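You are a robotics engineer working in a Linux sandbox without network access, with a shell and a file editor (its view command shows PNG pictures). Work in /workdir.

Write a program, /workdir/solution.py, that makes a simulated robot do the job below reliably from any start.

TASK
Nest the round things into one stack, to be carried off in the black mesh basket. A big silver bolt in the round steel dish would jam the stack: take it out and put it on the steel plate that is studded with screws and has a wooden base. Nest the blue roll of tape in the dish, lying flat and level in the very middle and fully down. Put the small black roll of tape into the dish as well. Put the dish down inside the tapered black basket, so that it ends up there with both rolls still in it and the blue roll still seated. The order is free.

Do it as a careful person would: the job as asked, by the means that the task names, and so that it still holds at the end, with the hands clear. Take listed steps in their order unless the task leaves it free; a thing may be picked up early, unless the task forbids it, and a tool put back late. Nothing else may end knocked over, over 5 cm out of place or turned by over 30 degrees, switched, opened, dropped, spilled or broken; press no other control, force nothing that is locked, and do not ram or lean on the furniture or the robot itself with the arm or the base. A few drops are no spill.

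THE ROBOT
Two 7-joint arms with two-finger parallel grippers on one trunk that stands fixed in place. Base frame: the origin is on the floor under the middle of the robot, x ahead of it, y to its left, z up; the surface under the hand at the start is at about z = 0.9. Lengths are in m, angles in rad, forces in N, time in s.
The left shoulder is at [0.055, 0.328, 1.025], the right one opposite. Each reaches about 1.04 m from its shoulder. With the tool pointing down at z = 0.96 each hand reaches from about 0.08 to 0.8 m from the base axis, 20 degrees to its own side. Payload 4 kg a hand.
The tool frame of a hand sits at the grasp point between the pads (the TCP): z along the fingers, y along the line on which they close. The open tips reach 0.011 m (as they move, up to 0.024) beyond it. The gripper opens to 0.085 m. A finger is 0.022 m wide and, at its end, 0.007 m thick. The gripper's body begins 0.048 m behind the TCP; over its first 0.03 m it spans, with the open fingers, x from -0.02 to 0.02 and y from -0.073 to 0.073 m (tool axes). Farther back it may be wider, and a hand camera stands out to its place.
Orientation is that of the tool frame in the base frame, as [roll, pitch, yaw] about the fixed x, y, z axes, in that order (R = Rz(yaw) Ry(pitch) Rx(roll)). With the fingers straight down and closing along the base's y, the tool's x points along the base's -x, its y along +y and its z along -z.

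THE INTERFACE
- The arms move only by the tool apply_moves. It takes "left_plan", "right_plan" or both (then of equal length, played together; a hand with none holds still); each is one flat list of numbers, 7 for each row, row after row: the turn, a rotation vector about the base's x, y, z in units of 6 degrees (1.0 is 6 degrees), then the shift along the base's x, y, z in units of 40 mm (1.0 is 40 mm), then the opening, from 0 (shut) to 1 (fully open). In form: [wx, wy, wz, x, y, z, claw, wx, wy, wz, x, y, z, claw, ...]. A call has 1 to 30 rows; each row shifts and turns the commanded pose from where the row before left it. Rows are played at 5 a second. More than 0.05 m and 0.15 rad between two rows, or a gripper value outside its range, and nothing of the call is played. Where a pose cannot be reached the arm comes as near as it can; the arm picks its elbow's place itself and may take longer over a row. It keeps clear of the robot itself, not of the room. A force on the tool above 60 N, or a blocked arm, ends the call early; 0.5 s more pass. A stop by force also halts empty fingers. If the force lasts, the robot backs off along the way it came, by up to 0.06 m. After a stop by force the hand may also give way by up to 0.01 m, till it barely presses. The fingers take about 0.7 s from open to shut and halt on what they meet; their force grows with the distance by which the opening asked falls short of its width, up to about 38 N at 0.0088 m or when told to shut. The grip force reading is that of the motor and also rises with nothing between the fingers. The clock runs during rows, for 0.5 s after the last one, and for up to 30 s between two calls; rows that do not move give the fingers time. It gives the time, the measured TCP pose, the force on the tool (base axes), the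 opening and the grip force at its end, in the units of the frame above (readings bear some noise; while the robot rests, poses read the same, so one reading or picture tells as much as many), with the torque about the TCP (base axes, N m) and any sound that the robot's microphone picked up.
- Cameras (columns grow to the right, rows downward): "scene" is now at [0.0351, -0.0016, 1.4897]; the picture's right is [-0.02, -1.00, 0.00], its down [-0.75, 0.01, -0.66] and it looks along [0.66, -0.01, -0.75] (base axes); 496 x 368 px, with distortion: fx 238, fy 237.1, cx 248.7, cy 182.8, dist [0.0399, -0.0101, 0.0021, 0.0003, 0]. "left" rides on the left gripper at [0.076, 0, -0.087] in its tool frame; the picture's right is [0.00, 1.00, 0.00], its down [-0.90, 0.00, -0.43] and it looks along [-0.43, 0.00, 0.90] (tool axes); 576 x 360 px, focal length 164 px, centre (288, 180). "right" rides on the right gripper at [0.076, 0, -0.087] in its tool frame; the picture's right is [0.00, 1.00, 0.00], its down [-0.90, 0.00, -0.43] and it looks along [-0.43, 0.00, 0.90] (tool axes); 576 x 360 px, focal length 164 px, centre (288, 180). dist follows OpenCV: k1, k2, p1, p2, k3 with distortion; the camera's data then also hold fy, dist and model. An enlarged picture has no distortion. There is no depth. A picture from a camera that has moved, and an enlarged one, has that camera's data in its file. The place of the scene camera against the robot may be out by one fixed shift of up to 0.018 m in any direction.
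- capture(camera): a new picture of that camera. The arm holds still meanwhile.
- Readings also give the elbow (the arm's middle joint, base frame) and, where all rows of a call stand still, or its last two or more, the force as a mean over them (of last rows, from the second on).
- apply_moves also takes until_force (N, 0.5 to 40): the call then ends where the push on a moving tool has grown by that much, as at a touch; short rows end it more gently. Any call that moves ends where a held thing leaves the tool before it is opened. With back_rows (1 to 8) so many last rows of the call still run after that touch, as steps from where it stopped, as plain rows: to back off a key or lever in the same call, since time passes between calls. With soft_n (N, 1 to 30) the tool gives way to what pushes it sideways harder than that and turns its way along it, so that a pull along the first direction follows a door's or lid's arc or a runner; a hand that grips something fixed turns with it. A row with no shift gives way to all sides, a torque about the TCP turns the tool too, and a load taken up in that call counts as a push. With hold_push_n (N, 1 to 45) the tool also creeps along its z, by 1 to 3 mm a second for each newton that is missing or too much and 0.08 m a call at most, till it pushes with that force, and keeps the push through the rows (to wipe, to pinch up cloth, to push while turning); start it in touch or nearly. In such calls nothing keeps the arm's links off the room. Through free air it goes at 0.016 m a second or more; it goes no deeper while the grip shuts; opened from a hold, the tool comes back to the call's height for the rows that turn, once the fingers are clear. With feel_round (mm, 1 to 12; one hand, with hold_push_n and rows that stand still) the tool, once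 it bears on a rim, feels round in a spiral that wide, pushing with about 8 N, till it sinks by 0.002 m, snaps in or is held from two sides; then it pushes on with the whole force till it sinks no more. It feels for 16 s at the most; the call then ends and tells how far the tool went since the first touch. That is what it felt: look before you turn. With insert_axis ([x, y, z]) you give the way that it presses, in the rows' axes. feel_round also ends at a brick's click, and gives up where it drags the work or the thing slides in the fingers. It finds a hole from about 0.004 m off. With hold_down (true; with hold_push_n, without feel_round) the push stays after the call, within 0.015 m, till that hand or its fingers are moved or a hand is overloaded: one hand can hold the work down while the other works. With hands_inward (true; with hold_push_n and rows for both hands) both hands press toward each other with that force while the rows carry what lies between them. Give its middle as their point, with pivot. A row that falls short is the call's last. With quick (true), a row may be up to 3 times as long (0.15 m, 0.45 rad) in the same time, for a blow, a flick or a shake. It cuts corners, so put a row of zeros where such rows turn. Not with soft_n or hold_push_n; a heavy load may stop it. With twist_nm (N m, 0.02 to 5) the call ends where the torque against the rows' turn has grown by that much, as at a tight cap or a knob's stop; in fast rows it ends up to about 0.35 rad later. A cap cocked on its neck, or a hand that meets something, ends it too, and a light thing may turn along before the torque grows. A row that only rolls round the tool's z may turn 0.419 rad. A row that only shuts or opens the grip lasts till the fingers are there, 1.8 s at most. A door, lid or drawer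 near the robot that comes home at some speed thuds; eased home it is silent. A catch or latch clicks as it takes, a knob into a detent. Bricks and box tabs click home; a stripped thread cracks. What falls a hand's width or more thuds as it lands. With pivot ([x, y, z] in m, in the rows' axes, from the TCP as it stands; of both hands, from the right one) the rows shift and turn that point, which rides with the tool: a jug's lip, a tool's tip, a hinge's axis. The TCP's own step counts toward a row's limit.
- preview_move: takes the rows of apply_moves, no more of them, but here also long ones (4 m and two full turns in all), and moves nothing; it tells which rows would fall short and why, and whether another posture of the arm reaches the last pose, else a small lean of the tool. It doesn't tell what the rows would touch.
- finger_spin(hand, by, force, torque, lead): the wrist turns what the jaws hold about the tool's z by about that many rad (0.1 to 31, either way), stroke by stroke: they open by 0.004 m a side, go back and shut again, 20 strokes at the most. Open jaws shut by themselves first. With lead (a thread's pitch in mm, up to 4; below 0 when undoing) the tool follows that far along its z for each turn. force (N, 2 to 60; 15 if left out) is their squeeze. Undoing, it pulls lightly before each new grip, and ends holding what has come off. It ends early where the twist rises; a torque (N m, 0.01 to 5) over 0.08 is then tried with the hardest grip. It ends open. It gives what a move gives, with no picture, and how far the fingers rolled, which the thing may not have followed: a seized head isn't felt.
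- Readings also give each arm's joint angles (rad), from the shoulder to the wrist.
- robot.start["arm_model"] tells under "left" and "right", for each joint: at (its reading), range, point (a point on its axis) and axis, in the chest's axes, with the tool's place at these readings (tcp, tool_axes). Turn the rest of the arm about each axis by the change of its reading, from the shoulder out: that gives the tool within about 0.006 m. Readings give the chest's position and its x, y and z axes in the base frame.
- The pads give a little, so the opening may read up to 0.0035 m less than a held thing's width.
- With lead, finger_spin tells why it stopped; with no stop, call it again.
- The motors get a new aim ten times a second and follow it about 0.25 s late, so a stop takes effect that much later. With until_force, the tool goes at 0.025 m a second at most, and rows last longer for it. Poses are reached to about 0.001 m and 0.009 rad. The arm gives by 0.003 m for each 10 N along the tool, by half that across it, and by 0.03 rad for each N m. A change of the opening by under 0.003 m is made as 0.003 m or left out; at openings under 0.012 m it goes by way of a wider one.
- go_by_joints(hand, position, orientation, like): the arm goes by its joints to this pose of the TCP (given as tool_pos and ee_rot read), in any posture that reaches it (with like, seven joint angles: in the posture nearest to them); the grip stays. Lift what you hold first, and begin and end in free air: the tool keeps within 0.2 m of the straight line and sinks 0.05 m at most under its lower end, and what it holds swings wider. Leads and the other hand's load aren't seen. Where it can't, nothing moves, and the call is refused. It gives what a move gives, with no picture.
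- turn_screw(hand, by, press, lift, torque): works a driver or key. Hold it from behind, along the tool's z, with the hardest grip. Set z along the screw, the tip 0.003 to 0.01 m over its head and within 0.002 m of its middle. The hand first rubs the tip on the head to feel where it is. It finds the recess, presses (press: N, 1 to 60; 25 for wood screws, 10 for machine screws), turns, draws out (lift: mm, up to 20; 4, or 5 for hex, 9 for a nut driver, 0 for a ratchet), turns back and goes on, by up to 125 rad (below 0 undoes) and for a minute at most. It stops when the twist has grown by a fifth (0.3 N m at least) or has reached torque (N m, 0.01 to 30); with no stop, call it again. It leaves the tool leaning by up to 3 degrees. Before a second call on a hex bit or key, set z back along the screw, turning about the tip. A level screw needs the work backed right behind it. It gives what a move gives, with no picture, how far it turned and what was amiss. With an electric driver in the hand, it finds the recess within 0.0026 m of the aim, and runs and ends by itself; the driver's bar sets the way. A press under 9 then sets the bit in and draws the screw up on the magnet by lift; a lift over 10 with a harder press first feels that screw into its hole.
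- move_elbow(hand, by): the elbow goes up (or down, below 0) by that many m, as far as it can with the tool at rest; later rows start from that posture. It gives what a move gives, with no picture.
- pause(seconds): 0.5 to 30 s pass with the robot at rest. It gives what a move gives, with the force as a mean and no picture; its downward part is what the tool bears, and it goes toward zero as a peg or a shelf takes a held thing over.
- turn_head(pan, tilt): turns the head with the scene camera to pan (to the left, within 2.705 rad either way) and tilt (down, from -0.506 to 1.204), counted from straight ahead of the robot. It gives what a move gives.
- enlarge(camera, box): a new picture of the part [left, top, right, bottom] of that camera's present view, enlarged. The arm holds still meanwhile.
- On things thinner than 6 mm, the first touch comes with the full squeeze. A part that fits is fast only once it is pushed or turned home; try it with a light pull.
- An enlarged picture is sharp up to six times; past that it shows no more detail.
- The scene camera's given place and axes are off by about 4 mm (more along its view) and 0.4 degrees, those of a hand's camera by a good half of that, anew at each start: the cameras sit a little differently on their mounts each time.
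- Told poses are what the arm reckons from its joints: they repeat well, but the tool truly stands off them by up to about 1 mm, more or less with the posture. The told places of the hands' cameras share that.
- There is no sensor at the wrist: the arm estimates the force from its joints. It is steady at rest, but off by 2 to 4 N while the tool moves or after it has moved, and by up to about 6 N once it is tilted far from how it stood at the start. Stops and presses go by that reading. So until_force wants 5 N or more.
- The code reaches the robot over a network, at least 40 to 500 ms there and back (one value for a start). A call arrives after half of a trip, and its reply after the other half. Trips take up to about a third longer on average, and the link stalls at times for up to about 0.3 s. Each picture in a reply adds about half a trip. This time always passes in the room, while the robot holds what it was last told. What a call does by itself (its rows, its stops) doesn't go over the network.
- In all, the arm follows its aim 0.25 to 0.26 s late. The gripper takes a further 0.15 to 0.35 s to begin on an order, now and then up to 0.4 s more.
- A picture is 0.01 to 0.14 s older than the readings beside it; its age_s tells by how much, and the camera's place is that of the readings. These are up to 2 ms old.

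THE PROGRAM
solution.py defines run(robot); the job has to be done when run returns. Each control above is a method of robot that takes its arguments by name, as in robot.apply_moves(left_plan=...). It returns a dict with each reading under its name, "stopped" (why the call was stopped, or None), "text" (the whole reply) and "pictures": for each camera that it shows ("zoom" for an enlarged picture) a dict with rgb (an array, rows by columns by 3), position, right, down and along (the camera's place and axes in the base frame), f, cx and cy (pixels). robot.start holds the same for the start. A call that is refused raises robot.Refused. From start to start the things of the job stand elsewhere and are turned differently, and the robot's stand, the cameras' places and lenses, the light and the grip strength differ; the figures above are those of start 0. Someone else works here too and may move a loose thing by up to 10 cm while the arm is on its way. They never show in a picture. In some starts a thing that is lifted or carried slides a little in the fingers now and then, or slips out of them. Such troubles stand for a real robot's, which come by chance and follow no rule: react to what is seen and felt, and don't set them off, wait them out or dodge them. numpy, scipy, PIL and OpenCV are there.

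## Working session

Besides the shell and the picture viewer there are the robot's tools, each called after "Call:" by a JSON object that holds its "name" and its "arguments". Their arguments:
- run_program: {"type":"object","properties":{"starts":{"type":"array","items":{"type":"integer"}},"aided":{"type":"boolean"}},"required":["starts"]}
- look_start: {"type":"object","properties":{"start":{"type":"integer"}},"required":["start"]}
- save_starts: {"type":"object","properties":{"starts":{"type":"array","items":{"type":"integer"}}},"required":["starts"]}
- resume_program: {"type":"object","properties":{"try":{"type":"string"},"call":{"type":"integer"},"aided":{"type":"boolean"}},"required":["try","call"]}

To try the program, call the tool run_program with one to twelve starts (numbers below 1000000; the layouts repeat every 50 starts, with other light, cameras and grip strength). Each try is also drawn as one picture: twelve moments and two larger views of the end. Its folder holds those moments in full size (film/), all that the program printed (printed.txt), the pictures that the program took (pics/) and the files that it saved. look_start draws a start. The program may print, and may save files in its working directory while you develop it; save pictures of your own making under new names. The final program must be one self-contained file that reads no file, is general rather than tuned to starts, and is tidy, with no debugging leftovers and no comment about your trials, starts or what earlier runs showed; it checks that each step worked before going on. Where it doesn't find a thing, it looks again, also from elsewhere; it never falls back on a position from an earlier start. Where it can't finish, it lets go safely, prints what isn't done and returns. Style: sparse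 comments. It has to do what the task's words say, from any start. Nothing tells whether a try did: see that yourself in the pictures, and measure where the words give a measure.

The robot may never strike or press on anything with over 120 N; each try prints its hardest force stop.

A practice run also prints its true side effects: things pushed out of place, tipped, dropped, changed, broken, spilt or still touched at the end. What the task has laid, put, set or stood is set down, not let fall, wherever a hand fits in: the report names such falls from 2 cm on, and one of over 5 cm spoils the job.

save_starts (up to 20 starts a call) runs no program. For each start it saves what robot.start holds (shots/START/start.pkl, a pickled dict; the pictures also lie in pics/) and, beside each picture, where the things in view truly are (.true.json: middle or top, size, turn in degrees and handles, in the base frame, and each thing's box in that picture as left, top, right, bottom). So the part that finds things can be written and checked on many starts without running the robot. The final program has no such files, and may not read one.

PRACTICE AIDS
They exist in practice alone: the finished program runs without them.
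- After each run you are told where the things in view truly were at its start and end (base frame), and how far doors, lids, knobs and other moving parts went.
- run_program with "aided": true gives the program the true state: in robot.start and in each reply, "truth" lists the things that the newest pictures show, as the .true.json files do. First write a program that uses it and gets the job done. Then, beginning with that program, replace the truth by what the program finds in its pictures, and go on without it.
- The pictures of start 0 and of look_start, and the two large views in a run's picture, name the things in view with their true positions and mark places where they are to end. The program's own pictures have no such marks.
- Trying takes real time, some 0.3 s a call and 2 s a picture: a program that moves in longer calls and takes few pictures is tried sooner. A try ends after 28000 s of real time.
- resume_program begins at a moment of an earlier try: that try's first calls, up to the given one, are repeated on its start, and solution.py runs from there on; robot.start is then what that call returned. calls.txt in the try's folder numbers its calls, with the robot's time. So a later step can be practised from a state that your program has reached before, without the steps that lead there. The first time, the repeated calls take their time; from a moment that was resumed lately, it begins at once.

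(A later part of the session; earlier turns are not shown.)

```bash
cd /workdir && cat src/b_plan.py
```

```text
# ---------------------------------------------------------------- arm model and clearance

def hand_balls(opening):
    """The hand as balls (x, y, z, radius) in the tool frame: fingers, and the rest."""
    half, tip, part = opening / 2, tip_reach(opening), opening / FULL_OPEN
    pivot = np.array([half + 0.024, tip - 0.047])
    knuckle = np.array([0.054 + 0.006 * part, -0.06 - 0.022 * part])
    fingers = [(0.0, half + 0.006, tip - 0.018, 0.01), (0.0, half + 0.008, tip - 0.036, 0.012)]
    body = [(0.0, 0.02, -0.07, 0.022), (-0.045, 0.014, -0.087, 0.011), (-0.045, 0.014, -0.108, 0.011),
            (0.055, 0.032, -0.148, 0.015)]
    for x in (-1, 1):
        fingers.append((0.007 * x, half + 0.0035, tip - 0.004, 0.004))
        body += [(0.007 * x, *pivot, 0.008), (0.011 * x, *knuckle, 0.008),
                 (0.01 * x, *(pivot + knuckle) / 2, 0.008)]
    middle = [(0.08, 0.0, -0.094, 0.021), (0.06, 0.0, -0.148, 0.018), (0.0, 0.0, -0.27, 0.05),
              (0.0, 0.0, -WRIST_TO_TCP, 0.058)]
    middle += [(0.0, 0.0, -z, 0.039) for z in (0.115, 0.145, 0.175, 0.205, 0.235)]
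    mirror = [1, -1, 1, 1]
    fingers, body = np.array(fingers), np.array(body)
    return np.vstack([fingers, fingers * mirror]), np.vstack([body, body * mirror, middle])


def loaded(opening, load=None):
    return np.vstack(hand_balls(opening) + (() if load is None else (load,)))


def load_balls(name, foot, position, axes):
    """A round thing that stands level at foot, as balls in the frame of a tool pose."""
    shape = SHAPES[name]
    top = circle(foot + UP * (shape.height - 0.004), shape.radius - 0.004, 20)
    if name == "dish":
        bottom = circle(foot + UP * (DISH_FLOOR + 0.001), shape.bore - 0.002, 20)
    else:
        bottom = circle(foot + UP * 0.004, shape.radius - 0.004, 20)
    points = (np.vstack([top, bottom]) - position) @ axes
    return np.column_stack([points, np.full(len(points), 0.004)])


def place_balls(balls, position, axes):
    return position[..., None, :] + balls[:, :3] @ np.swapaxes(axes, -1, -2)


def basket_gap(points, radii, basket):
    r = np.hypot(points[..., 0] - basket[0], points[..., 1] - basket[1]) - BASKET_FOOT
    z = points[..., 2] - TABLE
    dr, dz = BASKET_MOUTH - BASKET_FOOT, BASKET_TOP - TABLE
    s = np.clip((r * dr + z * dz) / (dr * dr + dz * dz), 0, 1)
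    return (np.hypot(r - s * dr, z - s * dz) - radii).min(-1) - 0.003


def trunk_gap(points, radii):
    return (np.hypot(points[..., 0], np.maximum(abs(points[..., 1]) - 0.05, 0)) - 0.09 - radii).min(-1)


def low_gap(points, radii, discs, floor=TABLE):
    """Clearance from the table and from low things, given as (centre, radius, top)."""
    gap = points[..., 2] - floor
    for centre, radius, top in discs:
        r = np.hypot(points[..., 0] - centre[0], points[..., 1] - centre[1]) - radius
        gap = np.minimum(gap, np.hypot(np.maximum(r, 0), np.maximum(points[..., 2] - top, 0)))
    return (gap - radii).min(-1)


class Chain:
    """Kinematics of one arm, for many joint vectors at once."""

    def __init__(self, start, side):
        model = start["arm_model"][side]
        chest, origin = np.array(start["chest axes"]).T, np.array(start["chest position"])
        self.zero = np.array(model["at"])
        self.low, self.high = np.array(model["range"]).T
        self.points = np.array(model["point"]) @ chest.T + origin
        self.axes = np.array([unit(chest @ a) for a in model["axis"]])
        self.cross = np.array([np.cross(np.eye(3), a) for a in self.axes])
        self.tcp = chest @ model["tcp"] + origin
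        self.tool = Rotation.from_matrix(chest @ np.array(model["tool_axes"]).T).as_matrix()
        self.shoulder = self.points[1]

    def forward(self, q):
        rot, shift = np.broadcast_to(np.eye(3), (len(q), 3, 3)), 0.0
        points, axes = [], []
        for point, axis, k, d in zip(self.points, self.axes, self.cross, (q - self.zero).T[..., None, None]):
            points.append(rot @ point + shift)
            axes.append(rot @ axis)
            rot = rot @ (np.eye(3) + np.sin(d) * k + (1 - np.cos(d)) * (k @ k))
            shift = points[-1] - rot @ point
        return rot @ self.tcp + shift, rot @ self.tool, np.stack(points, 1), np.stack(axes, 1)

    def follow(self, q, position, axes, rounds=2):
        """Least joint motion to the given poses, which is how the arm itself moves."""
        for _ in range(rounds):
            tcp, tool, points, spins = self.forward(q)
            error = np.hstack([position - tcp, turn_between(tool, axes)])
            jt = np.concatenate([np.cross(spins, tcp[:, None] - points), spins], 2)
            gram = np.swapaxes(jt, 1, 2) @ jt + 2e-5 * np.eye(6)
            step = (jt @ np.linalg.solve(gram, error[..., None]))[..., 0]
            q = q + step * (0.4 / np.maximum(0.4, abs(step).max(1)))[:, None]
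        return q

    def stretch(self, position, axes):
        return np.linalg.norm(position - WRIST_TO_TCP * axes[..., 2] - self.shoulder, axis=-1)

    def wrist_bend(self, position, axes):
        """The angle between forearm and tool with the elbow up."""
        line = position - WRIST_TO_TCP * axes[..., 2] - self.shoulder
        length = np.linalg.norm(line, axis=-1)
        upper, fore = np.linalg.norm(self.points[[3, 5]] - self.points[[1, 3]], axis=1)
        at_wrist = np.arccos(np.clip((length ** 2 + fore ** 2 - upper ** 2) / (2 * length * fore), -1, 1))
        return np.arcsin(line[..., 2] / length) - at_wrist - np.arcsin(np.clip(axes[..., 2, 2], -1, 1))

    def rehearse(self, q, routes, basket, balls):
        """Plays routes (equally long lists of poses) in the model.

        Gives the clearance on each leg of each route (-1 where the arm can't follow) and the last joints.
        """
        q = np.tile(q, (len(routes), 1))
        gaps = []
        start, start_axes = self.forward(q)[:2]
        shares = np.array([0.15, 0.3, 0.45, 0.6, 0.8, 1.0])[:, None]
        radii = np.r_[balls[:, 3], [FOREARM] * 5, 0.065]
        for leg in zip(*routes):
            goal, goal_axes = np.array([p for p, _ in leg]), np.array([a for _, a in leg])
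            swing = turn_between(start_axes, goal_axes)
            steps = 2 + int(max(np.linalg.norm(goal - start, axis=1).mean() / 0.02, abs(swing).max() / 0.15))
            gap = np.ones(len(routes))
            for s in np.arange(1, steps + 1) / steps:
                position, axes = start + s * (goal - start), turn(s * swing) @ start_axes
                before, q = q, self.follow(q, position, axes)
                tcp, _, joints, _ = self.forward(q)
                forearm = joints[:, None, 5] + shares * (joints[:, None, 3] - joints[:, None, 5])
                points = np.concatenate([place_balls(balls, position, axes), forearm], 1)
                gap = np.min([gap, basket_gap(points, radii, basket), trunk_gap(points, radii)], 0)
                stuck = ((q < self.low + 0.06) | (q > self.high - 0.06)).any(1)
                stuck |= (np.linalg.norm(tcp - position, axis=1) > 0.003) | (abs(q - before).max(1) > 0.6)
                stuck |= self.stretch(position, axes) > MAX_STRETCH + 0.008
                gap[stuck | (forearm[:, :, 2].min(1) < TABLE + 0.12)] = -1
            gaps.append(gap)
            start, start_axes = goal, goal_axes
        return np.array(gaps).T, q


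# ---------------------------------------------------------------- planning

Grasp = namedtuple("Grasp", "position axes opening width rise cost")


def roll_grasps(name, foot):
    """Pinches across the whole roll or on its wall, the tool swung out about the closing line."""
    shape = SHAPES[name]
    wall = shape.radius - shape.bore + 0.003
    middle = shape.radius - wall / 2
    if name == "black":
        ways = [(0.0, FULL_OPEN, 2 * shape.radius, 0.015, 0.0)]
        ways += [(side * middle, 0.03, wall, 0.0105, 0.8) for side in (-1, 1)]
    else:
        ways = [(side * middle, 0.044, wall, 0.019, 0.0) for side in (-1, 1)]
    for azimuth in np.radians(np.arange(-120, 121, 4)):
        for tilt in np.radians(np.arange(9, 67, 3)):
            axes = tool_axes(azimuth, tilt)
            for offset, opening, width, depth, cost in ways:
                behind, ahead = depth * np.tan(tilt), min(depth / np.tan(tilt), FINGER_WIDTH * np.cos(tilt))
                corner = foot + axes[:, 1] * offset + UP * (shape.height - depth)
                corner += heading(azimuth) * (behind - ahead) * (0.5 if offset else 0.25)
                position = corner + axes[:, 0] * FINGER_WIDTH / 2 - axes[:, 2] * tip_reach(width)
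                yield Grasp(position, axes, opening, width, depth + 0.01, cost + tilt)


def spread_grasps(name, foot):
    """Upright holds from inside the bore."""
    narrow, _, depth = SPREADS[name]
    position = foot + UP * (SHAPES[name].height - depth + tip_reach(narrow))
    for azimuth in np.radians(np.arange(-90, 121, 15)):
        yield Grasp(position, tool_axes(azimuth), narrow, narrow, depth + 0.01, 0.0)


def dish_grasps(foot, pitches=(0.0,)):
    """Pinches on the rim with the pads along the flared wall."""
    shape = SHAPES["dish"]
    for azimuth in np.radians(np.arange(0, 360, 7.5)):
        rim = foot - heading(azimuth) * (shape.radius - 0.0025) + UP * shape.height
        for spin in (-np.pi / 2, np.pi / 2):
            square = tool_axes(azimuth, DISH_FLARE, spin)
            for pitch in pitches:
                axes = square @ turn([0, pitch, 0])
                depth = 0.021 - FINGER_WIDTH / 2 * abs(np.sin(pitch))
                position = rim + square[:, 2] * depth - axes[:, 2] * tip_reach(0.005)
                yield Grasp(position, axes, 0.028, 0.005, 0.032, 2 * abs(pitch))


def bolt_grasps(foot, direction):
    """Pinches across the shank, next to the head."""
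    for yaw in bearing(direction) + np.array([0, np.pi]):
        for azimuth in np.radians(np.arange(0, 360, 15)):
            for tilt in np.radians([0, 4, 8, 12, 16, 20, 25, 30, 36]):
                axes = tool_axes(azimuth, tilt, azimuth - yaw)
                if abs(axes[2, 1]) < 0.3:
                    rise = 0.0022 + FINGER_WIDTH / 2 * abs(axes[2, 0]) + 0.016 * abs(axes[2, 1])
                    tip = foot + direction * 0.003 + UP * rise - heading(azimuth) * 0.004 * np.tan(tilt)
                    position = tip - axes[:, 2] * tip_reach(0.01)
                    yield Grasp(position, axes, 0.03, 0.01, 0.035, 2 * tilt + 3 * abs(axes[2, 1]))


def carried_to(grasp, foot, spot, angle, cost=0.0):
    """The same hold on a thing that has gone from foot to spot and turned by angle."""
    swing = turn(UP * angle)
    return grasp._replace(position=spot + swing @ (grasp.position - foot), axes=swing @ grasp.axes, cost=cost)


def approach(grasp, basket):
    """The poses that lead to a grasp or a set-down: a stand-off to look from, one just above, and itself."""
    position, axes = grasp.position, grasp.axes
    over = position + UP * grasp.rise
    away = heading(bearing(position - 0.12 * axes[:, 2] - basket)) * (0.02 if apart(position, basket) < 0.27 else 0.0)
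    return [(over - axes[:, 2] * 0.04 + UP * 0.02 + away, axes), (over, axes), (position, axes)]


def detours(chain, start, goal, basket, count):
    """Triples of via poses between two poses, the plainest first."""
    rng = np.random.default_rng(count)
    swing = turn_between(start[1], goal[1])
    height = max(start[0][2], goal[0][2], TABLE + 0.17)
    yield [(at_height(start[0] + s * (goal[0] - start[0]), height), turn(swing * s) @ start[1]) for s in (0.3, 0.5, 0.7)]
    for i in range(1, count):
        scatter = rng.uniform(-1, 1, (3, 3)) * min(1, (i - 1) / 5)
        ends = []
        for (position, axes), noise in zip((start, goal), scatter):
            back = np.clip(position[0] - 0.45, 0, 0.12)
            clear = -axes[:, 2] + 0.25 * heading(bearing(position - 0.12 * axes[:, 2] - basket)) + 0.3 * noise
            position = position + back * clear
            ends.append((at_height(position, np.clip(position[2], TABLE + 0.13, start[0][2] + goal[0][2] - TABLE)), axes))
        weight = np.maximum([ends[0][0][0] - 0.4, ends[1][0][0] - 0.4], 0.02)
        hub = np.array([0.4, np.average([ends[0][0][1], ends[1][0][1]], weights=weight), height + 0.02])
        hub += scatter[2] * [0.12, 0.15, 0.06]
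        plain = tool_axes(bearing(hub - chain.shoulder), np.radians(15))
        yield [ends[0], (hub, plain if i % 2 else turn(swing / 2) @ start[1]), ends[1]]


def best_route(chain, q, endings, costs, basket, balls, need, tries):
    """The best way from joints q through one of the endings (lists of poses): its index, poses and clearance."""
    start = tuple(v[0] for v in chain.forward(q[None])[:2])
    index, routes, prices = [], [], []
    for i, (ending, cost) in enumerate(zip(endings, costs)):
        for vias in detours(chain, start, ending[0], basket, tries):
            corners = np.array([p for p, _ in [start] + vias + ending[:1]])
            index.append(i)
            routes.append(vias + ending)
            prices.append(cost + np.linalg.norm(np.diff(corners, axis=0), axis=1).sum())
    gaps, last = chain.rehearse(q, routes, basket, balls)
    gap = gaps.min(1)
    merit = 20 * np.minimum(gap, 0.04) + 20 * np.minimum(gaps[:, 1:3].min(1), 0.05) - prices - 0.1 * abs(last[:, 6])
    merit[gap < need] = -np.inf
    best = int(np.argmax(merit))
    return (index[best], routes[best], gap[best]) if np.isfinite(merit[best]) else None


def rank_grasps(chain, grasps, basket, discs, need):
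    """The grasps that are in reach and leave room for the hand and forearm, as (price, grasp), best first."""
    rated = []
    for opening in {g.opening for g in grasps}:
        group = [g for g in grasps if g.opening == opening]
        position, axes = np.array([g.position for g in group]), np.array([g.axes for g in group])
        fingers, body = hand_balls(opening)
        tips, points = place_balls(fingers, position, axes), place_balls(body, position, axes)
        wrist = position - WRIST_TO_TCP * axes[:, :, 2]
        forearm = wrist[:, None] + np.array([[0.08], [0.16], [0.24]]) * (chain.shoulder + UP * 0.3 - wrist)[:, None]
        room = np.min([basket_gap(points, body[:, 3], basket), basket_gap(tips, fingers[:, 3], basket),
                       basket_gap(forearm, FOREARM, basket), trunk_gap(points, body[:, 3]),
                       low_gap(points, body[:, 3], discs), low_gap(tips, fingers[:, 3], discs, -np.inf)], 0)
        rise = np.array([g.rise for g in group])[:, None] * UP
        room = np.minimum(room, basket_gap(points + rise[:, None], body[:, 3], basket))
        stretch = np.maximum(chain.stretch(position, axes), chain.stretch(position + rise, axes))
        offset = position - chain.shoulder
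        skew = 1 - (offset[:, :2] * axes[:, :2, 2]).sum(1) / np.hypot(*offset[:, :2].T)
        twist = 1 - (offset[:, :2] * axes[:, :2, 0]).sum(1) / np.hypot(*offset[:, :2].T)
        price = np.array([g.cost for g in group]) - 30 * np.minimum(room, 0.03) + 0.5 * skew + 0.1 * twist
        price += 15 * np.maximum(stretch - 0.7, 0)
        rated += [(p, g) for p, g, ok in zip(price, group, (room > need) & (stretch < MAX_STRETCH)) if ok]
    return sorted(rated, key=lambda item: item[0])


Plan = namedtuple("Plan", "grasp route price")


def plan_grasp(chain, q, grasps, basket, discs, load=None, need=0.006):
    """The best of the grasps that the arm can get to from joints q."""
    rated = rank_grasps(chain, grasps, basket, discs, need)
    best = None
    for batch, tries in ((rated[:12], 6), (rated[:24], 25), (rated[24::1 + len(rated) // 50], 12)):
        for opening in {g.opening for _, g in batch}:
            group = [(p, g) for p, g in batch if g.opening == opening]
            found = best_route(chain, q, [approach(g, basket) for _, g in group], [p for p, _ in group],
                               basket, loaded(opening, load), need, tries)
            if found:
                price, grasp = group[found[0]]
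                plan = Plan(grasp, found[1], price - 30 * min(found[2], 0.03))
                best = plan if best is None or plan.price < best.price else best
        if best and best.price < rated[0][0] - 0.6:
            break
    return best


def basket_descent(chain, basket, balls, position, tilt, spin):
    """Poses from above the basket's mouth down to the given place in it, leaning as far as the reach needs."""
    azimuth = bearing(basket - chain.shoulder)
    out, side = heading(azimuth), heading(azimuth + np.pi / 2)
    grid = np.stack(np.meshgrid(np.arange(-4, 5) * 0.004, np.arange(-1, 2) * 0.004, np.radians(np.arange(0, 13, 2))), -1)
    ahead, aside, more = grid.reshape(-1, 3).T
    poses = [(position, tool_axes(azimuth, tilt, spin))]
    while place_balls(balls, *poses[0])[:, 2].min() < BASKET_TOP + 0.035:
        places = position + UP * 0.035 + ahead[:, None] * out + aside[:, None] * side
        axes = turn(-side * (tilt + more)[:, None]) @ tool_axes(azimuth, 0.0, spin)
        gap = basket_gap(place_balls(balls, places, axes), balls[:, 3], basket)
        merit = np.minimum(gap, 0.025) - 0.08 * np.hypot(ahead, aside) - 0.01 * more
        merit -= 3 * np.maximum(chain.stretch(places, axes) - 0.7, 0) + 0.5 * np.maximum(chain.wrist_bend(places, axes) - 1.85, 0)
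        best = np.argmax(merit)
        position, tilt = places[best], tilt + more[best]
        poses.insert(0, (position, axes[best]))
    return poses


def home_pose(chain):
    out = np.sign(chain.shoulder[1]) * np.radians(35)
    return at_height(chain.shoulder + heading(out) * 0.38, TABLE + 0.22), tool_axes(out)


def home_joints(chain, swivel=0.0):
    seed = np.array([[-np.radians(35) + swivel, 0.2, swivel, 1.5, 0.0, 1.4, 0.0]])
    return chain.follow(seed, *(v[None] for v in home_pose(chain)), 20)[0]
```

```bash
cd /workdir && cat src/c_cam.py src/d_arm.py ex/job_truth.py
```

```text
# ---------------------------------------------------------------- pictures

VIEW_AXES = ("right", "down", "along")


def project(camera, points):
    offset = np.asarray(points) - camera["position"]
    depth = np.maximum(offset @ camera["along"], 1e-3)
    x, y = offset @ camera["right"] / depth, offset @ camera["down"] / depth
    if camera.get("dist") is not None:
        k1, k2, p1, p2, k3 = camera["dist"]
        r2 = np.minimum(x * x + y * y, 4.0)
        gain = 1 + r2 * (k1 + r2 * (k2 + r2 * k3))
        x, y = x * gain + 2 * p1 * x * y + p2 * (r2 + 2 * x * x), y * gain + p1 * (r2 + 2 * y * y) + 2 * p2 * x * y
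    return np.stack([camera["cx"] + camera["f"] * x, camera["cy"] + camera.get("fy", camera["f"]) * y], -1)


# ---------------------------------------------------------------- moving

class Link:
    """The robot and its newest readings."""

    def __init__(self, robot):
        self.robot = robot
        self.readings = robot.start

    def call(self, control, **arguments):
        try:
            reply = getattr(self.robot, control)(**arguments)
        except self.robot.Refused as error:
            raise Trouble(f"{control} was refused: {error}") from None
        if "left_tool_pos" in reply:
            self.readings = reply
        return reply

    def enlarge(self, name, camera, points):
        """A picture from the named camera, enlarged on the given points."""
        height, width = camera["rgb"].shape[:2]
        pixels = np.clip(project(camera, points), 0, [width, height])
        middle = (pixels.min(0) + pixels.max(0)) / 2
        half = np.array([width, height]) / 2 * max(*np.ptp(pixels, axis=0) / [width, height], 1 / 6)
        middle = np.clip(middle, half, [width, height] - half)
        box = np.round(np.r_[middle - half, middle + half]).astype(int).tolist()
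        return self.call("enlarge", camera=name, box=box)["pictures"]["zoom"]


class Arm:
    def __init__(self, link, side):
        self.link, self.side = link, side
        self.chain = Chain(link.robot.start, side)
        self.opening = FULL_OPEN
        self.load = None
        self.way_out = []
        position, axes = self.pose
        lens = link.robot.start["pictures"][side]
        self.lens = dict(lens, position=(lens["position"] - position) @ axes,
                         **{key: lens[key] @ axes for key in VIEW_AXES})
        self.lens_shift = np.zeros(3)

    def reading(self, name):
        return np.array(self.link.readings[f"{self.side}_{name}"])

    @property
    def pose(self):
        return self.reading("tool_pos"), Rotation.from_euler("xyz", self.reading("ee_rot")).as_matrix()

    @property
    def joints(self):
        return self.reading("joint angles")

    @property
    def balls(self):
        return loaded(float(np.clip(self.reading("opening"), 0, FULL_OPEN)), self.load)

    def play(self, rows, **options):
        """Gives why the rows were cut short, or None."""
        for i in range(0, len(rows), 30):
            plan = {self.side + "_plan": np.ravel(rows[i:i + 30]).tolist()}
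            stopped = self.link.call("apply_moves", **plan, **options)["stopped"]
            if stopped:
                return stopped
        return None

    def row(self, swing=(0, 0, 0), shift=(0, 0, 0)):
        return np.r_[np.divide(swing, np.radians(6)), np.divide(shift, 0.04), self.opening / FULL_OPEN]

    def rows_through(self, poses, pace):
        (position, axes), rows = self.pose, []
        for goal, goal_axes in poses:
            swing, shift = turn_between(axes, goal_axes), goal - position
            count = int(max(np.linalg.norm(shift) / pace, np.linalg.norm(swing) / min(5 * pace, 0.14))) + 1
            rows += [self.row(swing / count, shift / count)] * count
            position, axes = goal, goal_axes
        for end in (0, -1):
            step = rows.pop(end)
            eased = [np.r_[step[:6] * share, step[6]] for share in (0.35, 0.65)]
            rows = eased + rows if end == 0 else rows + eased[::-1]
        return rows

    def go(self, poses, pace=0.032):
        stopped = self.play(self.rows_through(poses, pace) + [self.row()] * 2)
        if stopped:
            raise Trouble(f"the {self.side} arm was stopped: {stopped}")
        if np.linalg.norm(self.pose[0] - poses[-1][0]) > 0.008:
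            raise Trouble(f"the {self.side} arm fell short of its aim")

    def settle(self, pose):
        """Goes to a pose and trims off what is left."""
        self.go([pose], 0.012)
        if np.linalg.norm(self.pose[0] - pose[0]) > 0.0006:
            self.go([pose], 0.012)

    def feel(self, poses, force=12):
        """Moves slowly until a push is felt; gives how far short of the last pose the hand ends."""
        stopped = self.play(self.rows_through(poses, 0.005) + [self.row()], until_force=force)
        if stopped and "as was asked" not in stopped:
            raise Trouble(f"the {self.side} arm was stopped: {stopped}")
        return np.linalg.norm(self.pose[0] - poses[-1][0])

    def jaws(self, opening, steps=1):
        rows = []
        for self.opening in np.linspace(self.opening, opening, steps + 1)[1:]:
            rows.append(self.row())
        self.play(rows + [self.row()] * 2)
        return float(self.reading("opening"))

    def take_posture(self, joints):
        position, axes = (v[0] for v in self.chain.forward(joints[None])[:2])
        self.link.call("go_by_joints", hand=self.side, position=position.tolist(), like=joints.tolist(),
                       orientation=Rotation.from_matrix(axes).as_euler("xyz").tolist())

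    def camera(self):
        position, axes = self.pose
        return dict(self.lens, position=position + axes @ self.lens["position"],
                    **{key: axes @ self.lens[key] for key in VIEW_AXES})

    def look(self, points):
        picture = self.link.enlarge(self.side, self.camera(), points)
        position, axes = self.pose
        return dict(picture, position=picture["position"] + axes @ self.lens_shift,
                    hand=(position, axes, float(self.reading("opening"))))


import pickle
np.set_printoptions(precision=4,suppress=True,linewidth=200)
NAMES={'bolt':"ten millimetre bolt",'plate':"steel test plate",'blue':"masking tape",'dish':"steel parts dish",'black':"insulating tape",'basket':"waste paper basket"}
class TLink(Link):
    truth={}; log=[]
    def note(s,r):
        if r.get('pictures'):
            s.fresh=set()
        for t in r.get('truth') or []:
            for k,n in NAMES.items():
                if t['name']==n: s.truth[k]=t; s.fresh.add(k)
    def call(s,control,**a):
        r=Link.call(s,control,**a); s.note(r)
        if r.get('stopped'): print('   stopped',s.readings['t'],r['stopped'])
        if 'sound' in r['text'] or 'heard' in r['text']: print('   ',[l for l in r['text'].split('\n') if 'sound' in l or 'heard' in l])
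        return r
class Job:
    def __init__(s,robot):
        s.link=TLink(robot); s.link.note(robot.start)
        s.left,s.right=Arm(s.link,'left'),Arm(s.link,'right')
        s.at={k:s.foot(k) for k in NAMES}
    def foot(s,k):
        t=s.link.truth[k]; return at_height(t['centre'],t['foot_top_z'][0])
    def see(s,arm,name,foot,tag=''):
        r,h={'blue':(.075,.025),'black':(.05,.02),'dish':(.09,.042),'bolt':(.05,.02),'plate':(.14,.03),'basket':(.15,.29),'tips':(.06,0)}[name]
        pic=arm.look(np.vstack([circle(foot,r,12),circle(foot+UP*h,r,12)]))
        s.link.log.append(dict(name=name,tag=tag,side=arm.side,pic=pic,truth=dict(s.link.truth),fresh=set(s.link.fresh),guess=foot))
        if name=='tips': return
        t=s.link.truth[name]
        print(f"{s.link.readings['t']:6.1f} see {name} {tag}",name in s.link.fresh,t['centre'],t['tilt'],t['yaw'],t['foot_top_z'],'tcp',arm.pose[0],'o',arm.reading('opening'),arm.reading('finger_force'),'F',arm.reading('ft_force'))
        return s.foot(name)
    def discs(s,but):
        d=[(s.at[k],SHAPES[k].radius,s.at[k][2]+SHAPES[k].height) for k in SHAPES if k not in but]
        return d
    def travel(s,arm,ending,count):
        for tries in(8,60,300):
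            f=best_route(arm.chain,arm.joints,[ending],[0],s.at['basket'],arm.balls,0.006,tries)
            if f and (f[2]>.02 or tries>8): break
        if not f: raise Trouble('no route')
        print('   route gap',f[2])
        arm.go(f[1][:3+count])
    def park(s,arm):
        if arm.way_out: arm.go(arm.way_out,.02); arm.way_out=[]
        s.travel(arm,[home_pose(arm.chain)],1)
        q=home_joints(arm.chain); print('   park',arm.joints-q)
        if abs(arm.joints-q).max()>.5: arm.take_posture(q)
    def enter(s,arm,plan):
        if arm.load is None: arm.jaws(plan.grasp.opening)
        z=plan.grasp.axes[:,2]; print('   plan',arm.side,f'az {np.degrees(bearing(z)):.0f} tilt {np.degrees(np.arccos(-z[2])):.0f} o {plan.grasp.opening} price {plan.price:.2f}')
        arm.go(plan.route[:4]); arm.way_out=[plan.route[2]]
    def plan(s,arm,grasps,but):
        p=plan_grasp(arm.chain,arm.joints,list(grasps),s.at['basket'],s.discs(but),arm.load)
        if p is None: raise Trouble('no plan')
        return p
    def close_in(s,arm,plan,name):
        s.enter(arm,plan); g=plan.grasp
        for pose,tag in((plan.route[4],'standoff'),(plan.route[4],'over')):
            seen=s.see(arm,name,s.at[name],tag); shift=at_height(seen-s.at[name],0)
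            if np.linalg.norm(shift)>.01: s.at[name]=seen; print('MOVED',shift); raise Trouble('moved')
            if tag=='standoff' or np.linalg.norm(shift)>.001: arm.settle((pose[0]+shift,pose[1]))
        s.at[name]=seen
        g=g._replace(position=g.position+shift)
        print('   short',arm.feel([(g.position,g.axes)]),arm.pose[0]-g.position)
        return g
    def lift(s,arm,g):
        up=approach(g,s.at['basket'])[1::-1]; arm.go(up,.012)
    def set_down(s,arm,plan,press=.001):
        s.enter(arm,plan); g=plan.grasp
        arm.settle(plan.route[4])
        print('   short',arm.feel([(g.position-UP*press,g.axes)],9),arm.pose[0]-g.position)
    def bolt(s):
        arm=s.left; d=heading(np.radians(s.link.truth['bolt']['yaw']))
        plan=s.plan(arm,bolt_grasps(s.at['bolt'],-d),['dish'])
        g=s.close_in(arm,plan,'bolt'); print('   width',arm.jaws(0)); foot=s.at['bolt']
        s.lift(arm,g); s.see(arm,'dish',s.at['dish'],'emptied'); s.see(arm,'bolt',foot+arm.pose[0]-g.position,'held')
        arm.load=np.zeros((0,4))
        lane=np.radians(s.link.truth['plate']['yaw']); spot=at_height(s.at['plate'],PLATE_TOP)
        opts=[carried_to(g,foot,spot,lane+a-bearing(d))._replace(opening=.01) for a in(0,np.pi)]
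        plan=s.plan(arm,opts,[]); s.enter(arm,plan); s.see(arm,'plate',s.at['plate'],'standoff')
        arm.settle(plan.route[4]); g=plan.grasp
        print('   short',arm.feel([(g.position-UP*.001,g.axes)],9),arm.pose[0]-g.position)
        arm.jaws(.021,2); arm.load=None; s.lift(arm,g); s.see(arm,'bolt',spot,'placed'); arm.way_out=[]
        s.park(arm)
    def over_basket(s):
        arm=s.right; bk=s.at['basket']
        D=basket_descent(arm.chain,bk,arm.balls,bk+UP*.1,0,0); s.travel(arm,D[:1],1)
        s.at['basket']=at_height(s.see(arm,'basket',bk,'over'),TABLE)
    def dish(s):
        arm=s.right; s.over_basket()
        plan=s.plan(arm,dish_grasps(s.at['dish']),['dish'])
        g=s.close_in(arm,plan,'dish'); print('   width',arm.jaws(0)); foot=s.at['dish']; s.old=foot
        arm.load=load_balls('dish',foot,g.position,g.axes); s.lift(arm,g); s.see(arm,'dish',foot+arm.pose[0]-g.position,'held'); arm.way_out=[]
        rel=(foot-g.position)@g.axes
        bk=s.at['basket']; u=heading(bearing(bk-arm.chain.shoulder)); spin=np.sign(rel[1])*np.pi/2; tilt=np.radians(12)
        A=tool_axes(bearing(u),tilt,spin); side=-A[:,0]*.008
        end=bk+u*.054+side+UP*(g.position[2]-TABLE+.003); 
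        touch=bk+u*.044+side+UP*(.003+.095)
        D=basket_descent(arm.chain,bk,arm.balls,touch,tilt,spin)
        for p,a in D+[(end,A)]: print('     ',p-bk,f'{np.degrees(np.arccos(-a[2,2])):.0f}',basket_gap(place_balls(arm.balls,p,a),arm.balls[:,3],bk))
        s.travel(arm,D,1); s.see(arm,'basket',bk,'withdish'); s.see(arm,'dish',arm.pose[0]+arm.pose[1]@rel,'held2')
        arm.go(D[1:],.015); s.see(arm,'dish',bk,'low')
        for f in(.33,.66,1):
            print('   short',arm.feel([(touch+(end-touch)*f,A)],16)); s.see(arm,'dish',bk,'lower')
        arm.jaws(.026,3); arm.load=None; s.at['dish']=s.see(arm,'dish',bk,'released')
        arm.go([(end+UP*.03-u*.008,A)]+D[-2::-1],.015)
        s.over_basket(); s.see(arm,'dish',s.at['dish'],'inbasket')
    def roll(s,name):
        G=list(roll_grasps(name,s.at[name])); plans=[]
        s.park(s.right)
        for arm in(s.left,s.right):
            p=plan_grasp(arm.chain,arm.joints,G,s.at['basket'],s.discs([name]))
            if p: plans.append((p.price,arm,p))
        _,arm,plan=min(plans,key=lambda x:x[0])
        g=s.close_in(arm,plan,name); print('   width',arm.jaws(0),g.width); foot=s.at[name]
        arm.load=load_balls(name,foot,g.position,g.axes); s.lift(arm,g); s.see(arm,name,foot+arm.pose[0]-g.position,'held')
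        arm.go(arm.way_out,.02); arm.way_out=[]
        spot=s.old+unit(at_height(s.right.chain.shoulder-s.old,0))*max(0,apart(s.old,s.right.chain.shoulder)-.665)
        while apart(spot,s.at['basket'])<.24: spot=spot+unit(spot-s.at['basket'])*.005-np.array([.004,0,0])
        print('   spot',spot)
        opts=[carried_to(g,foot,spot,a) for a in np.radians(np.arange(0,360,10))]
        plan=s.plan(arm,opts,[name]); s.set_down(arm,plan); arm.jaws(g.opening,2); arm.load=None; s.lift(arm,plan.grasp)
        s.at[name]=s.see(arm,name,spot,'staged'); arm.way_out=[]
        if arm is s.left: s.park(arm)
        arm=s.right
        plan=s.plan(arm,spread_grasps(name,s.at[name]),[name])
        g=s.close_in(arm,plan,name); foot=s.at[name]; print('   width',arm.jaws(SPREADS[name][1],4)); s.see(arm,name,foot,'spread')
        arm.load=load_balls(name,foot,g.position,g.axes); s.lift(arm,g); s.see(arm,name,foot+arm.pose[0]-g.position,'spreadheld'); arm.way_out=[]
        bk=s.at['basket']; end=s.at['dish']+UP*DISH_FLOOR+UP*(g.position[2]-foot[2])
        D=basket_descent(arm.chain,bk,arm.balls,end+UP*.04,0,0); A=D[-1][1]
        s.travel(arm,D,1); s.see(arm,'basket',bk,'withroll'); s.see(arm,name,arm.pose[0]+arm.pose[1]@((foot-g.position)@g.axes),'spreadheld2')
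        arm.go(D[1:],.015); arm.settle(D[-1]); s.see(arm,'dish',s.at['dish'],'low'+name); s.see(arm,name,arm.pose[0]+foot-g.position,'spreadheld3')
        print('   short',arm.feel([(end,A)],12),arm.pose[0]-end)
        arm.jaws(SPREADS[name][0],5); arm.load=None
        arm.go(D[-1:],.012); s.see(arm,'dish',s.at['dish'],'after'+name); s.at[name]=s.see(arm,name,s.at['dish'],'after')
        arm.go(D[-2::-1],.02); s.see(arm,'dish',s.at['dish'],'top'+name); s.see(arm,'basket',bk,'top')
def run(robot):
    j=Job(robot)
    try:
        for arm in(j.left,j.right):
            p,a=arm.pose; j.see(arm,'tips',p); arm.go([(p+[-.06,np.sign(p[1])*.1,.02],a)]); arm.take_posture(home_joints(arm.chain)); j.see(arm,'tips',arm.pose[0]); print(j.link.readings['t'],arm.joints)
        j.link.call('turn_head',pan=0.,tilt=.87)
        S=j.link.call('capture',camera='scene')['pictures']['scene']
        j.link.log.append(dict(name='scene',tag='',pic=S,truth=dict(j.link.truth)))
        for k,r in(('dish',.12),('blue',.1),('black',.1),('plate',.17)):
            j.link.log.append(dict(name='zoom',tag=k,pic=j.link.enlarge('scene',S,circle(j.at[k],r,12)),truth=dict(j.link.truth)))
        for step in(j.bolt,j.dish,lambda:j.roll('blue'),lambda:j.roll('black')):
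            for k in range(3):
                try: step(); break
                except Trouble as e:
                    print('TROUBLE',e)
                    if 'moved' not in str(e): raise
                    for arm in(j.left,j.right): j.park(arm)
                    j.link.call('capture',camera='scene'); j.at.update({k:j.foot(k) for k in NAMES})
        j.park(j.right); j.link.call('capture',camera='scene')
    except Trouble as e: print('GAVE UP',e)
    finally: pickle.dump(j.link.log,open('log.pkl','wb'))
```

View /workdir/runs/006_start0/film.png

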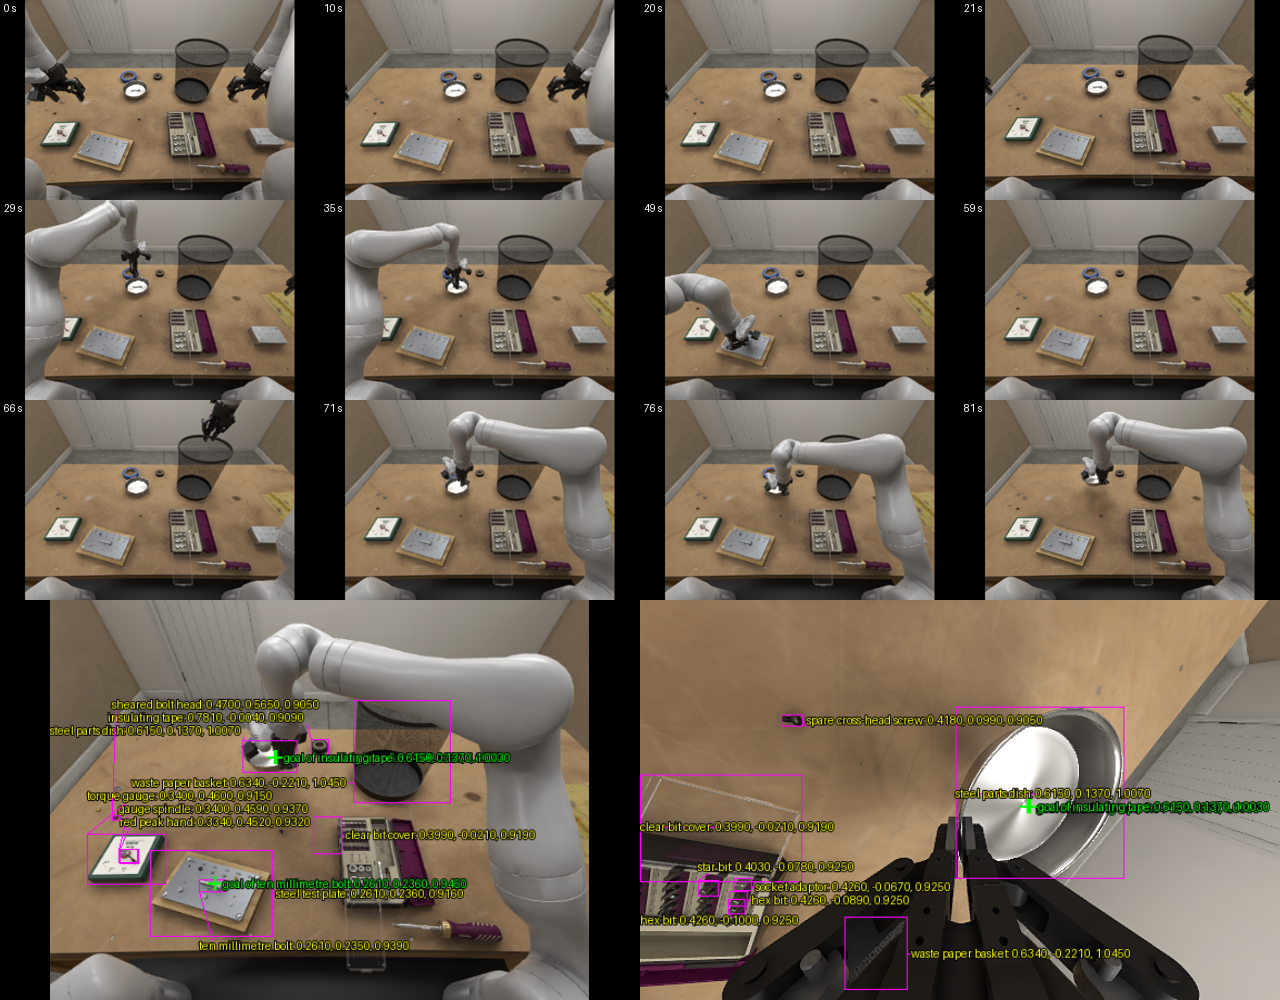

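```bash
cd /workdir && cat runs/006_start0/printed.txt | cut -c1-260; cat tab.py t3.py; ls runs/006_start0 runs/006_start0/pics; tail -5 runs/006_start0/calls.txt
```

```text
10.1 [-0.66   0.143 -0.051  1.464  0.009  1.531  0.   ]
20.1 [-0.649  0.143 -0.037  1.464  0.005  1.531  0.   ]
   plan left az 0 tilt 0 o 0.03 price -1.23
  29.1 see bolt standoff True [0.63, 0.14, 0.923] 0 90.0 [0.914, 0.931] tcp [0.6303 0.1366 1.036 ] o 0.0304 0.1 F [2.2 1.  1.6]
  31.8 see bolt over True [0.63, 0.14, 0.923] 0 90.0 [0.914, 0.931] tcp [0.63   0.137  0.9757] o 0.0304 0.1 F [ 1.5 -0.8  2.9]
   short 0.0007535454677302442 [ 0.0004  0.0004 -0.0005]
   width 0.0097
  39.4 see dish emptied True [0.63, 0.14, 0.921] 0 90.0 [0.9, 0.942] tcp [0.6293 0.1367 1.0363] o 0.0097 37.4 F [ 1.5  0.7 -0.1]
  39.4 see bolt held True [0.63, 0.139, 1.019] 1 89.0 [1.01, 1.028] tcp [0.6293 0.1367 1.0363] o 0.0097 37.4 F [ 1.5  0.7 -0.1]
solution.py:605: RuntimeWarning: invalid value encountered in arccos
  z=plan.grasp.axes[:,2]; print('   plan',arm.side,f'az {np.degrees(bearing(z)):.0f} tilt {np.degrees(np.arccos(-z[2])):.0f} o {plan.grasp.opening} price {plan.price:.2f}')
   plan left az 0 tilt nan o 0.01 price -1.22
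  43.9 see plate standoff True [0.261, 0.236, 0.916] 0 74.0 [0.9, 0.933] tcp [0.2604 0.2329 1.0509] o 0.0097 37.9 F [2.  0.6 2.6]
   short 0.0005512990930052624 [ 0.0002 -0.     -0.0005]
  53.7 see bolt placed True [0.261, 0.235, 0.939] 0 73.0 [0.93, 0.947] tcp [0.2602 0.2331 1.0514] o 0.0212 0.1 F [0.1 0.5 1.5]
   route gap 0.08726042199690615
   park [-0.1326  0.0094 -0.1561 -0.0076  0.0234  0.0027 -0.0196]
   route gap 0.03873835611283841
  63.8 see basket over True [0.634, -0.221, 1.045] 0 -13.0 [0.9, 1.19] tcp [ 0.6137 -0.2249  1.2455] o 0.0853 0.0 F [ 2.4 -0.2 -0.4]
   plan right az 30 tilt 18 o 0.028 price -1.20
  71.2 see dish standoff True [0.63, 0.14, 0.921] 0 90.0 [0.9, 0.942] tcp [0.5555 0.0975 1.0354] o 0.0279 0.1 F [-0.7  1.3 -0.8]
  73.7 see dish over True [0.63, 0.14, 0.921] 0 90.0 [0.9, 0.942] tcp [0.5662 0.1027 0.9773] o 0.0279 0.1 F [ 0.7  0.9 -0.3]
   short 0.0004724312227506246 [ 0.0003  0.0001 -0.0004]
   width 0.0036
  81.1 see dish held True [0.615, 0.137, 1.007] 3 93.0 [0.98, 1.034] tcp [0.5549 0.0971 1.0348] o 0.0036 34.5 F [ 2.4 -0.4 -2.9]
      [0.0379 0.0151 0.483 ] 48 0.09556238412814422
      [0.0379 0.0151 0.448 ] 42 0.0736000031638684
      [0.0379 0.0151 0.413 ] 36 0.055954543717769506
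      [0.0379 0.0151 0.378 ] 32 0.0436012175092725
      [0.0379 0.0151 0.343 ] 26 0.038513001297922886
      [0.0418 0.0159 0.308 ] 22 0.03610201692637745
      [0.0457 0.0166 0.273 ] 22 0.03405445013769712
      [0.0457 0.0166 0.238 ] 22 0.03140688523304688
      [0.0457 0.0166 0.203 ] 22 0.028733605899541024
      [0.0457 0.0166 0.168 ] 22 0.026086040994890813
      [0.0457 0.0166 0.133 ] 22 0.023438476090240593
      [0.0418 0.0159 0.098 ] 12 0.015836554970451323
      [0.0516 0.0177 0.0483] 12 0.005696615869460834
TROUBLE no route
GAVE UP no route
import json,pickle,glob,os
names=["ten millimetre bolt","steel test plate","masking tape","steel parts dish","insulating tape","waste paper basket"]
S=sorted(int(d) for d in os.listdir('shots'))
def load(s):
    T={}
    for c in ['scene','left','right']:
        for t in json.load(open(f'shots/{s}/pics/000_{c}.true.json'))['things']: T.setdefault(t['name'],t)
    return T
if __name__=='__main__':
  for n in names:
    print(n)
    for s in S:
        t=load(s).get(n)
        if t: print('  ',s,t['centre'],t['size'],t['yaw'],t['tilt'],t['foot_top_z'])
        else: print('  ',s,None)
  for s in S:
    st=pickle.load(open(f'shots/{s}/start.pkl','rb'))
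    print(s,st['left_tool_pos'],st['right_tool_pos'],st['head pan, tilt'],st['pictures']['scene']['position'],st['pictures']['scene']['f'],st['pictures']['left']['f'],st['chest position'])
from k1 import *
import pickle,time,sys
from tab import load,S
np.set_printoptions(precision=3,suppress=True,linewidth=160)
st=pickle.load(open('shots/0/start.pkl','rb'))
c=Chain(st,'right'); T=load(27); g=lambda n:at_height(T[n]['centre'],TABLE)
bk=g('waste paper basket'); G=list(roll_grasps('black',g('insulating tape')))
R=rank_grasps(c,G,bk,[],0.0); print(len(R))
for p,gr in R[:14]:
    z=gr.axes[:,2]; f,b=hand_balls(gr.opening); P=place_balls(b,gr.position,gr.axes)
    print(f'{p:.2f} az{np.degrees(bearing(z)):4.0f} t{np.degrees(np.arccos(-z[2])):3.0f} o{gr.opening*1000:.0f} st {c.stretch(gr.position,gr.axes):.3f}',f'{basket_gap(P,b[:,3],bk):.3f} {low_gap(P,b[:,3],[]):.3f}',end=' ')
    for sw in (0,-.7,-1.4):
        A=approach(gr.position,gr.axes)
        gap,q=c.rehearse(home_joints(c,sw),[[(np.array([.6,-.6,1.1]),tool_axes(0.3,.6))]+A],bk,loaded(gr.opening)); print(gap[0],end=' ')
    print()
runs/006_start0:
calls.txt
film
film.png
log.pkl
pics
printed.txt
solution.py

runs/006_start0/pics:
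000_left.json
000_left.png
000_right.json
000_right.png
000_scene.json
000_scene.png
001_zoom.json
001_zoom.png
005_zoom.json
005_zoom.png
006_zoom.json
006_zoom.png
010_zoom.json
010_zoom.png
012_scene.json
012_scene.png
013_zoom.json
013_zoom.png
014_zoom.json
014_zoom.png
015_zoom.json
015_zoom.png
016_zoom.json
016_zoom.png
020_zoom.json
020_zoom.png
022_zoom.json
022_zoom.png
027_zoom.json
027_zoom.png
028_zoom.json
028_zoom.png
031_zoom.json
031_zoom.png
037_zoom.json
037_zoom.png
041_zoom.json
041_zoom.png
046_zoom.json
046_zoom.png
048_zoom.json
048_zoom.png
053_zoom.json
053_zoom.png
39 73.7 s enlarge
40 76.3 s apply_moves
41 78.1 s apply_moves
42 81.1 s apply_moves
43 81.2 s enlarge
```

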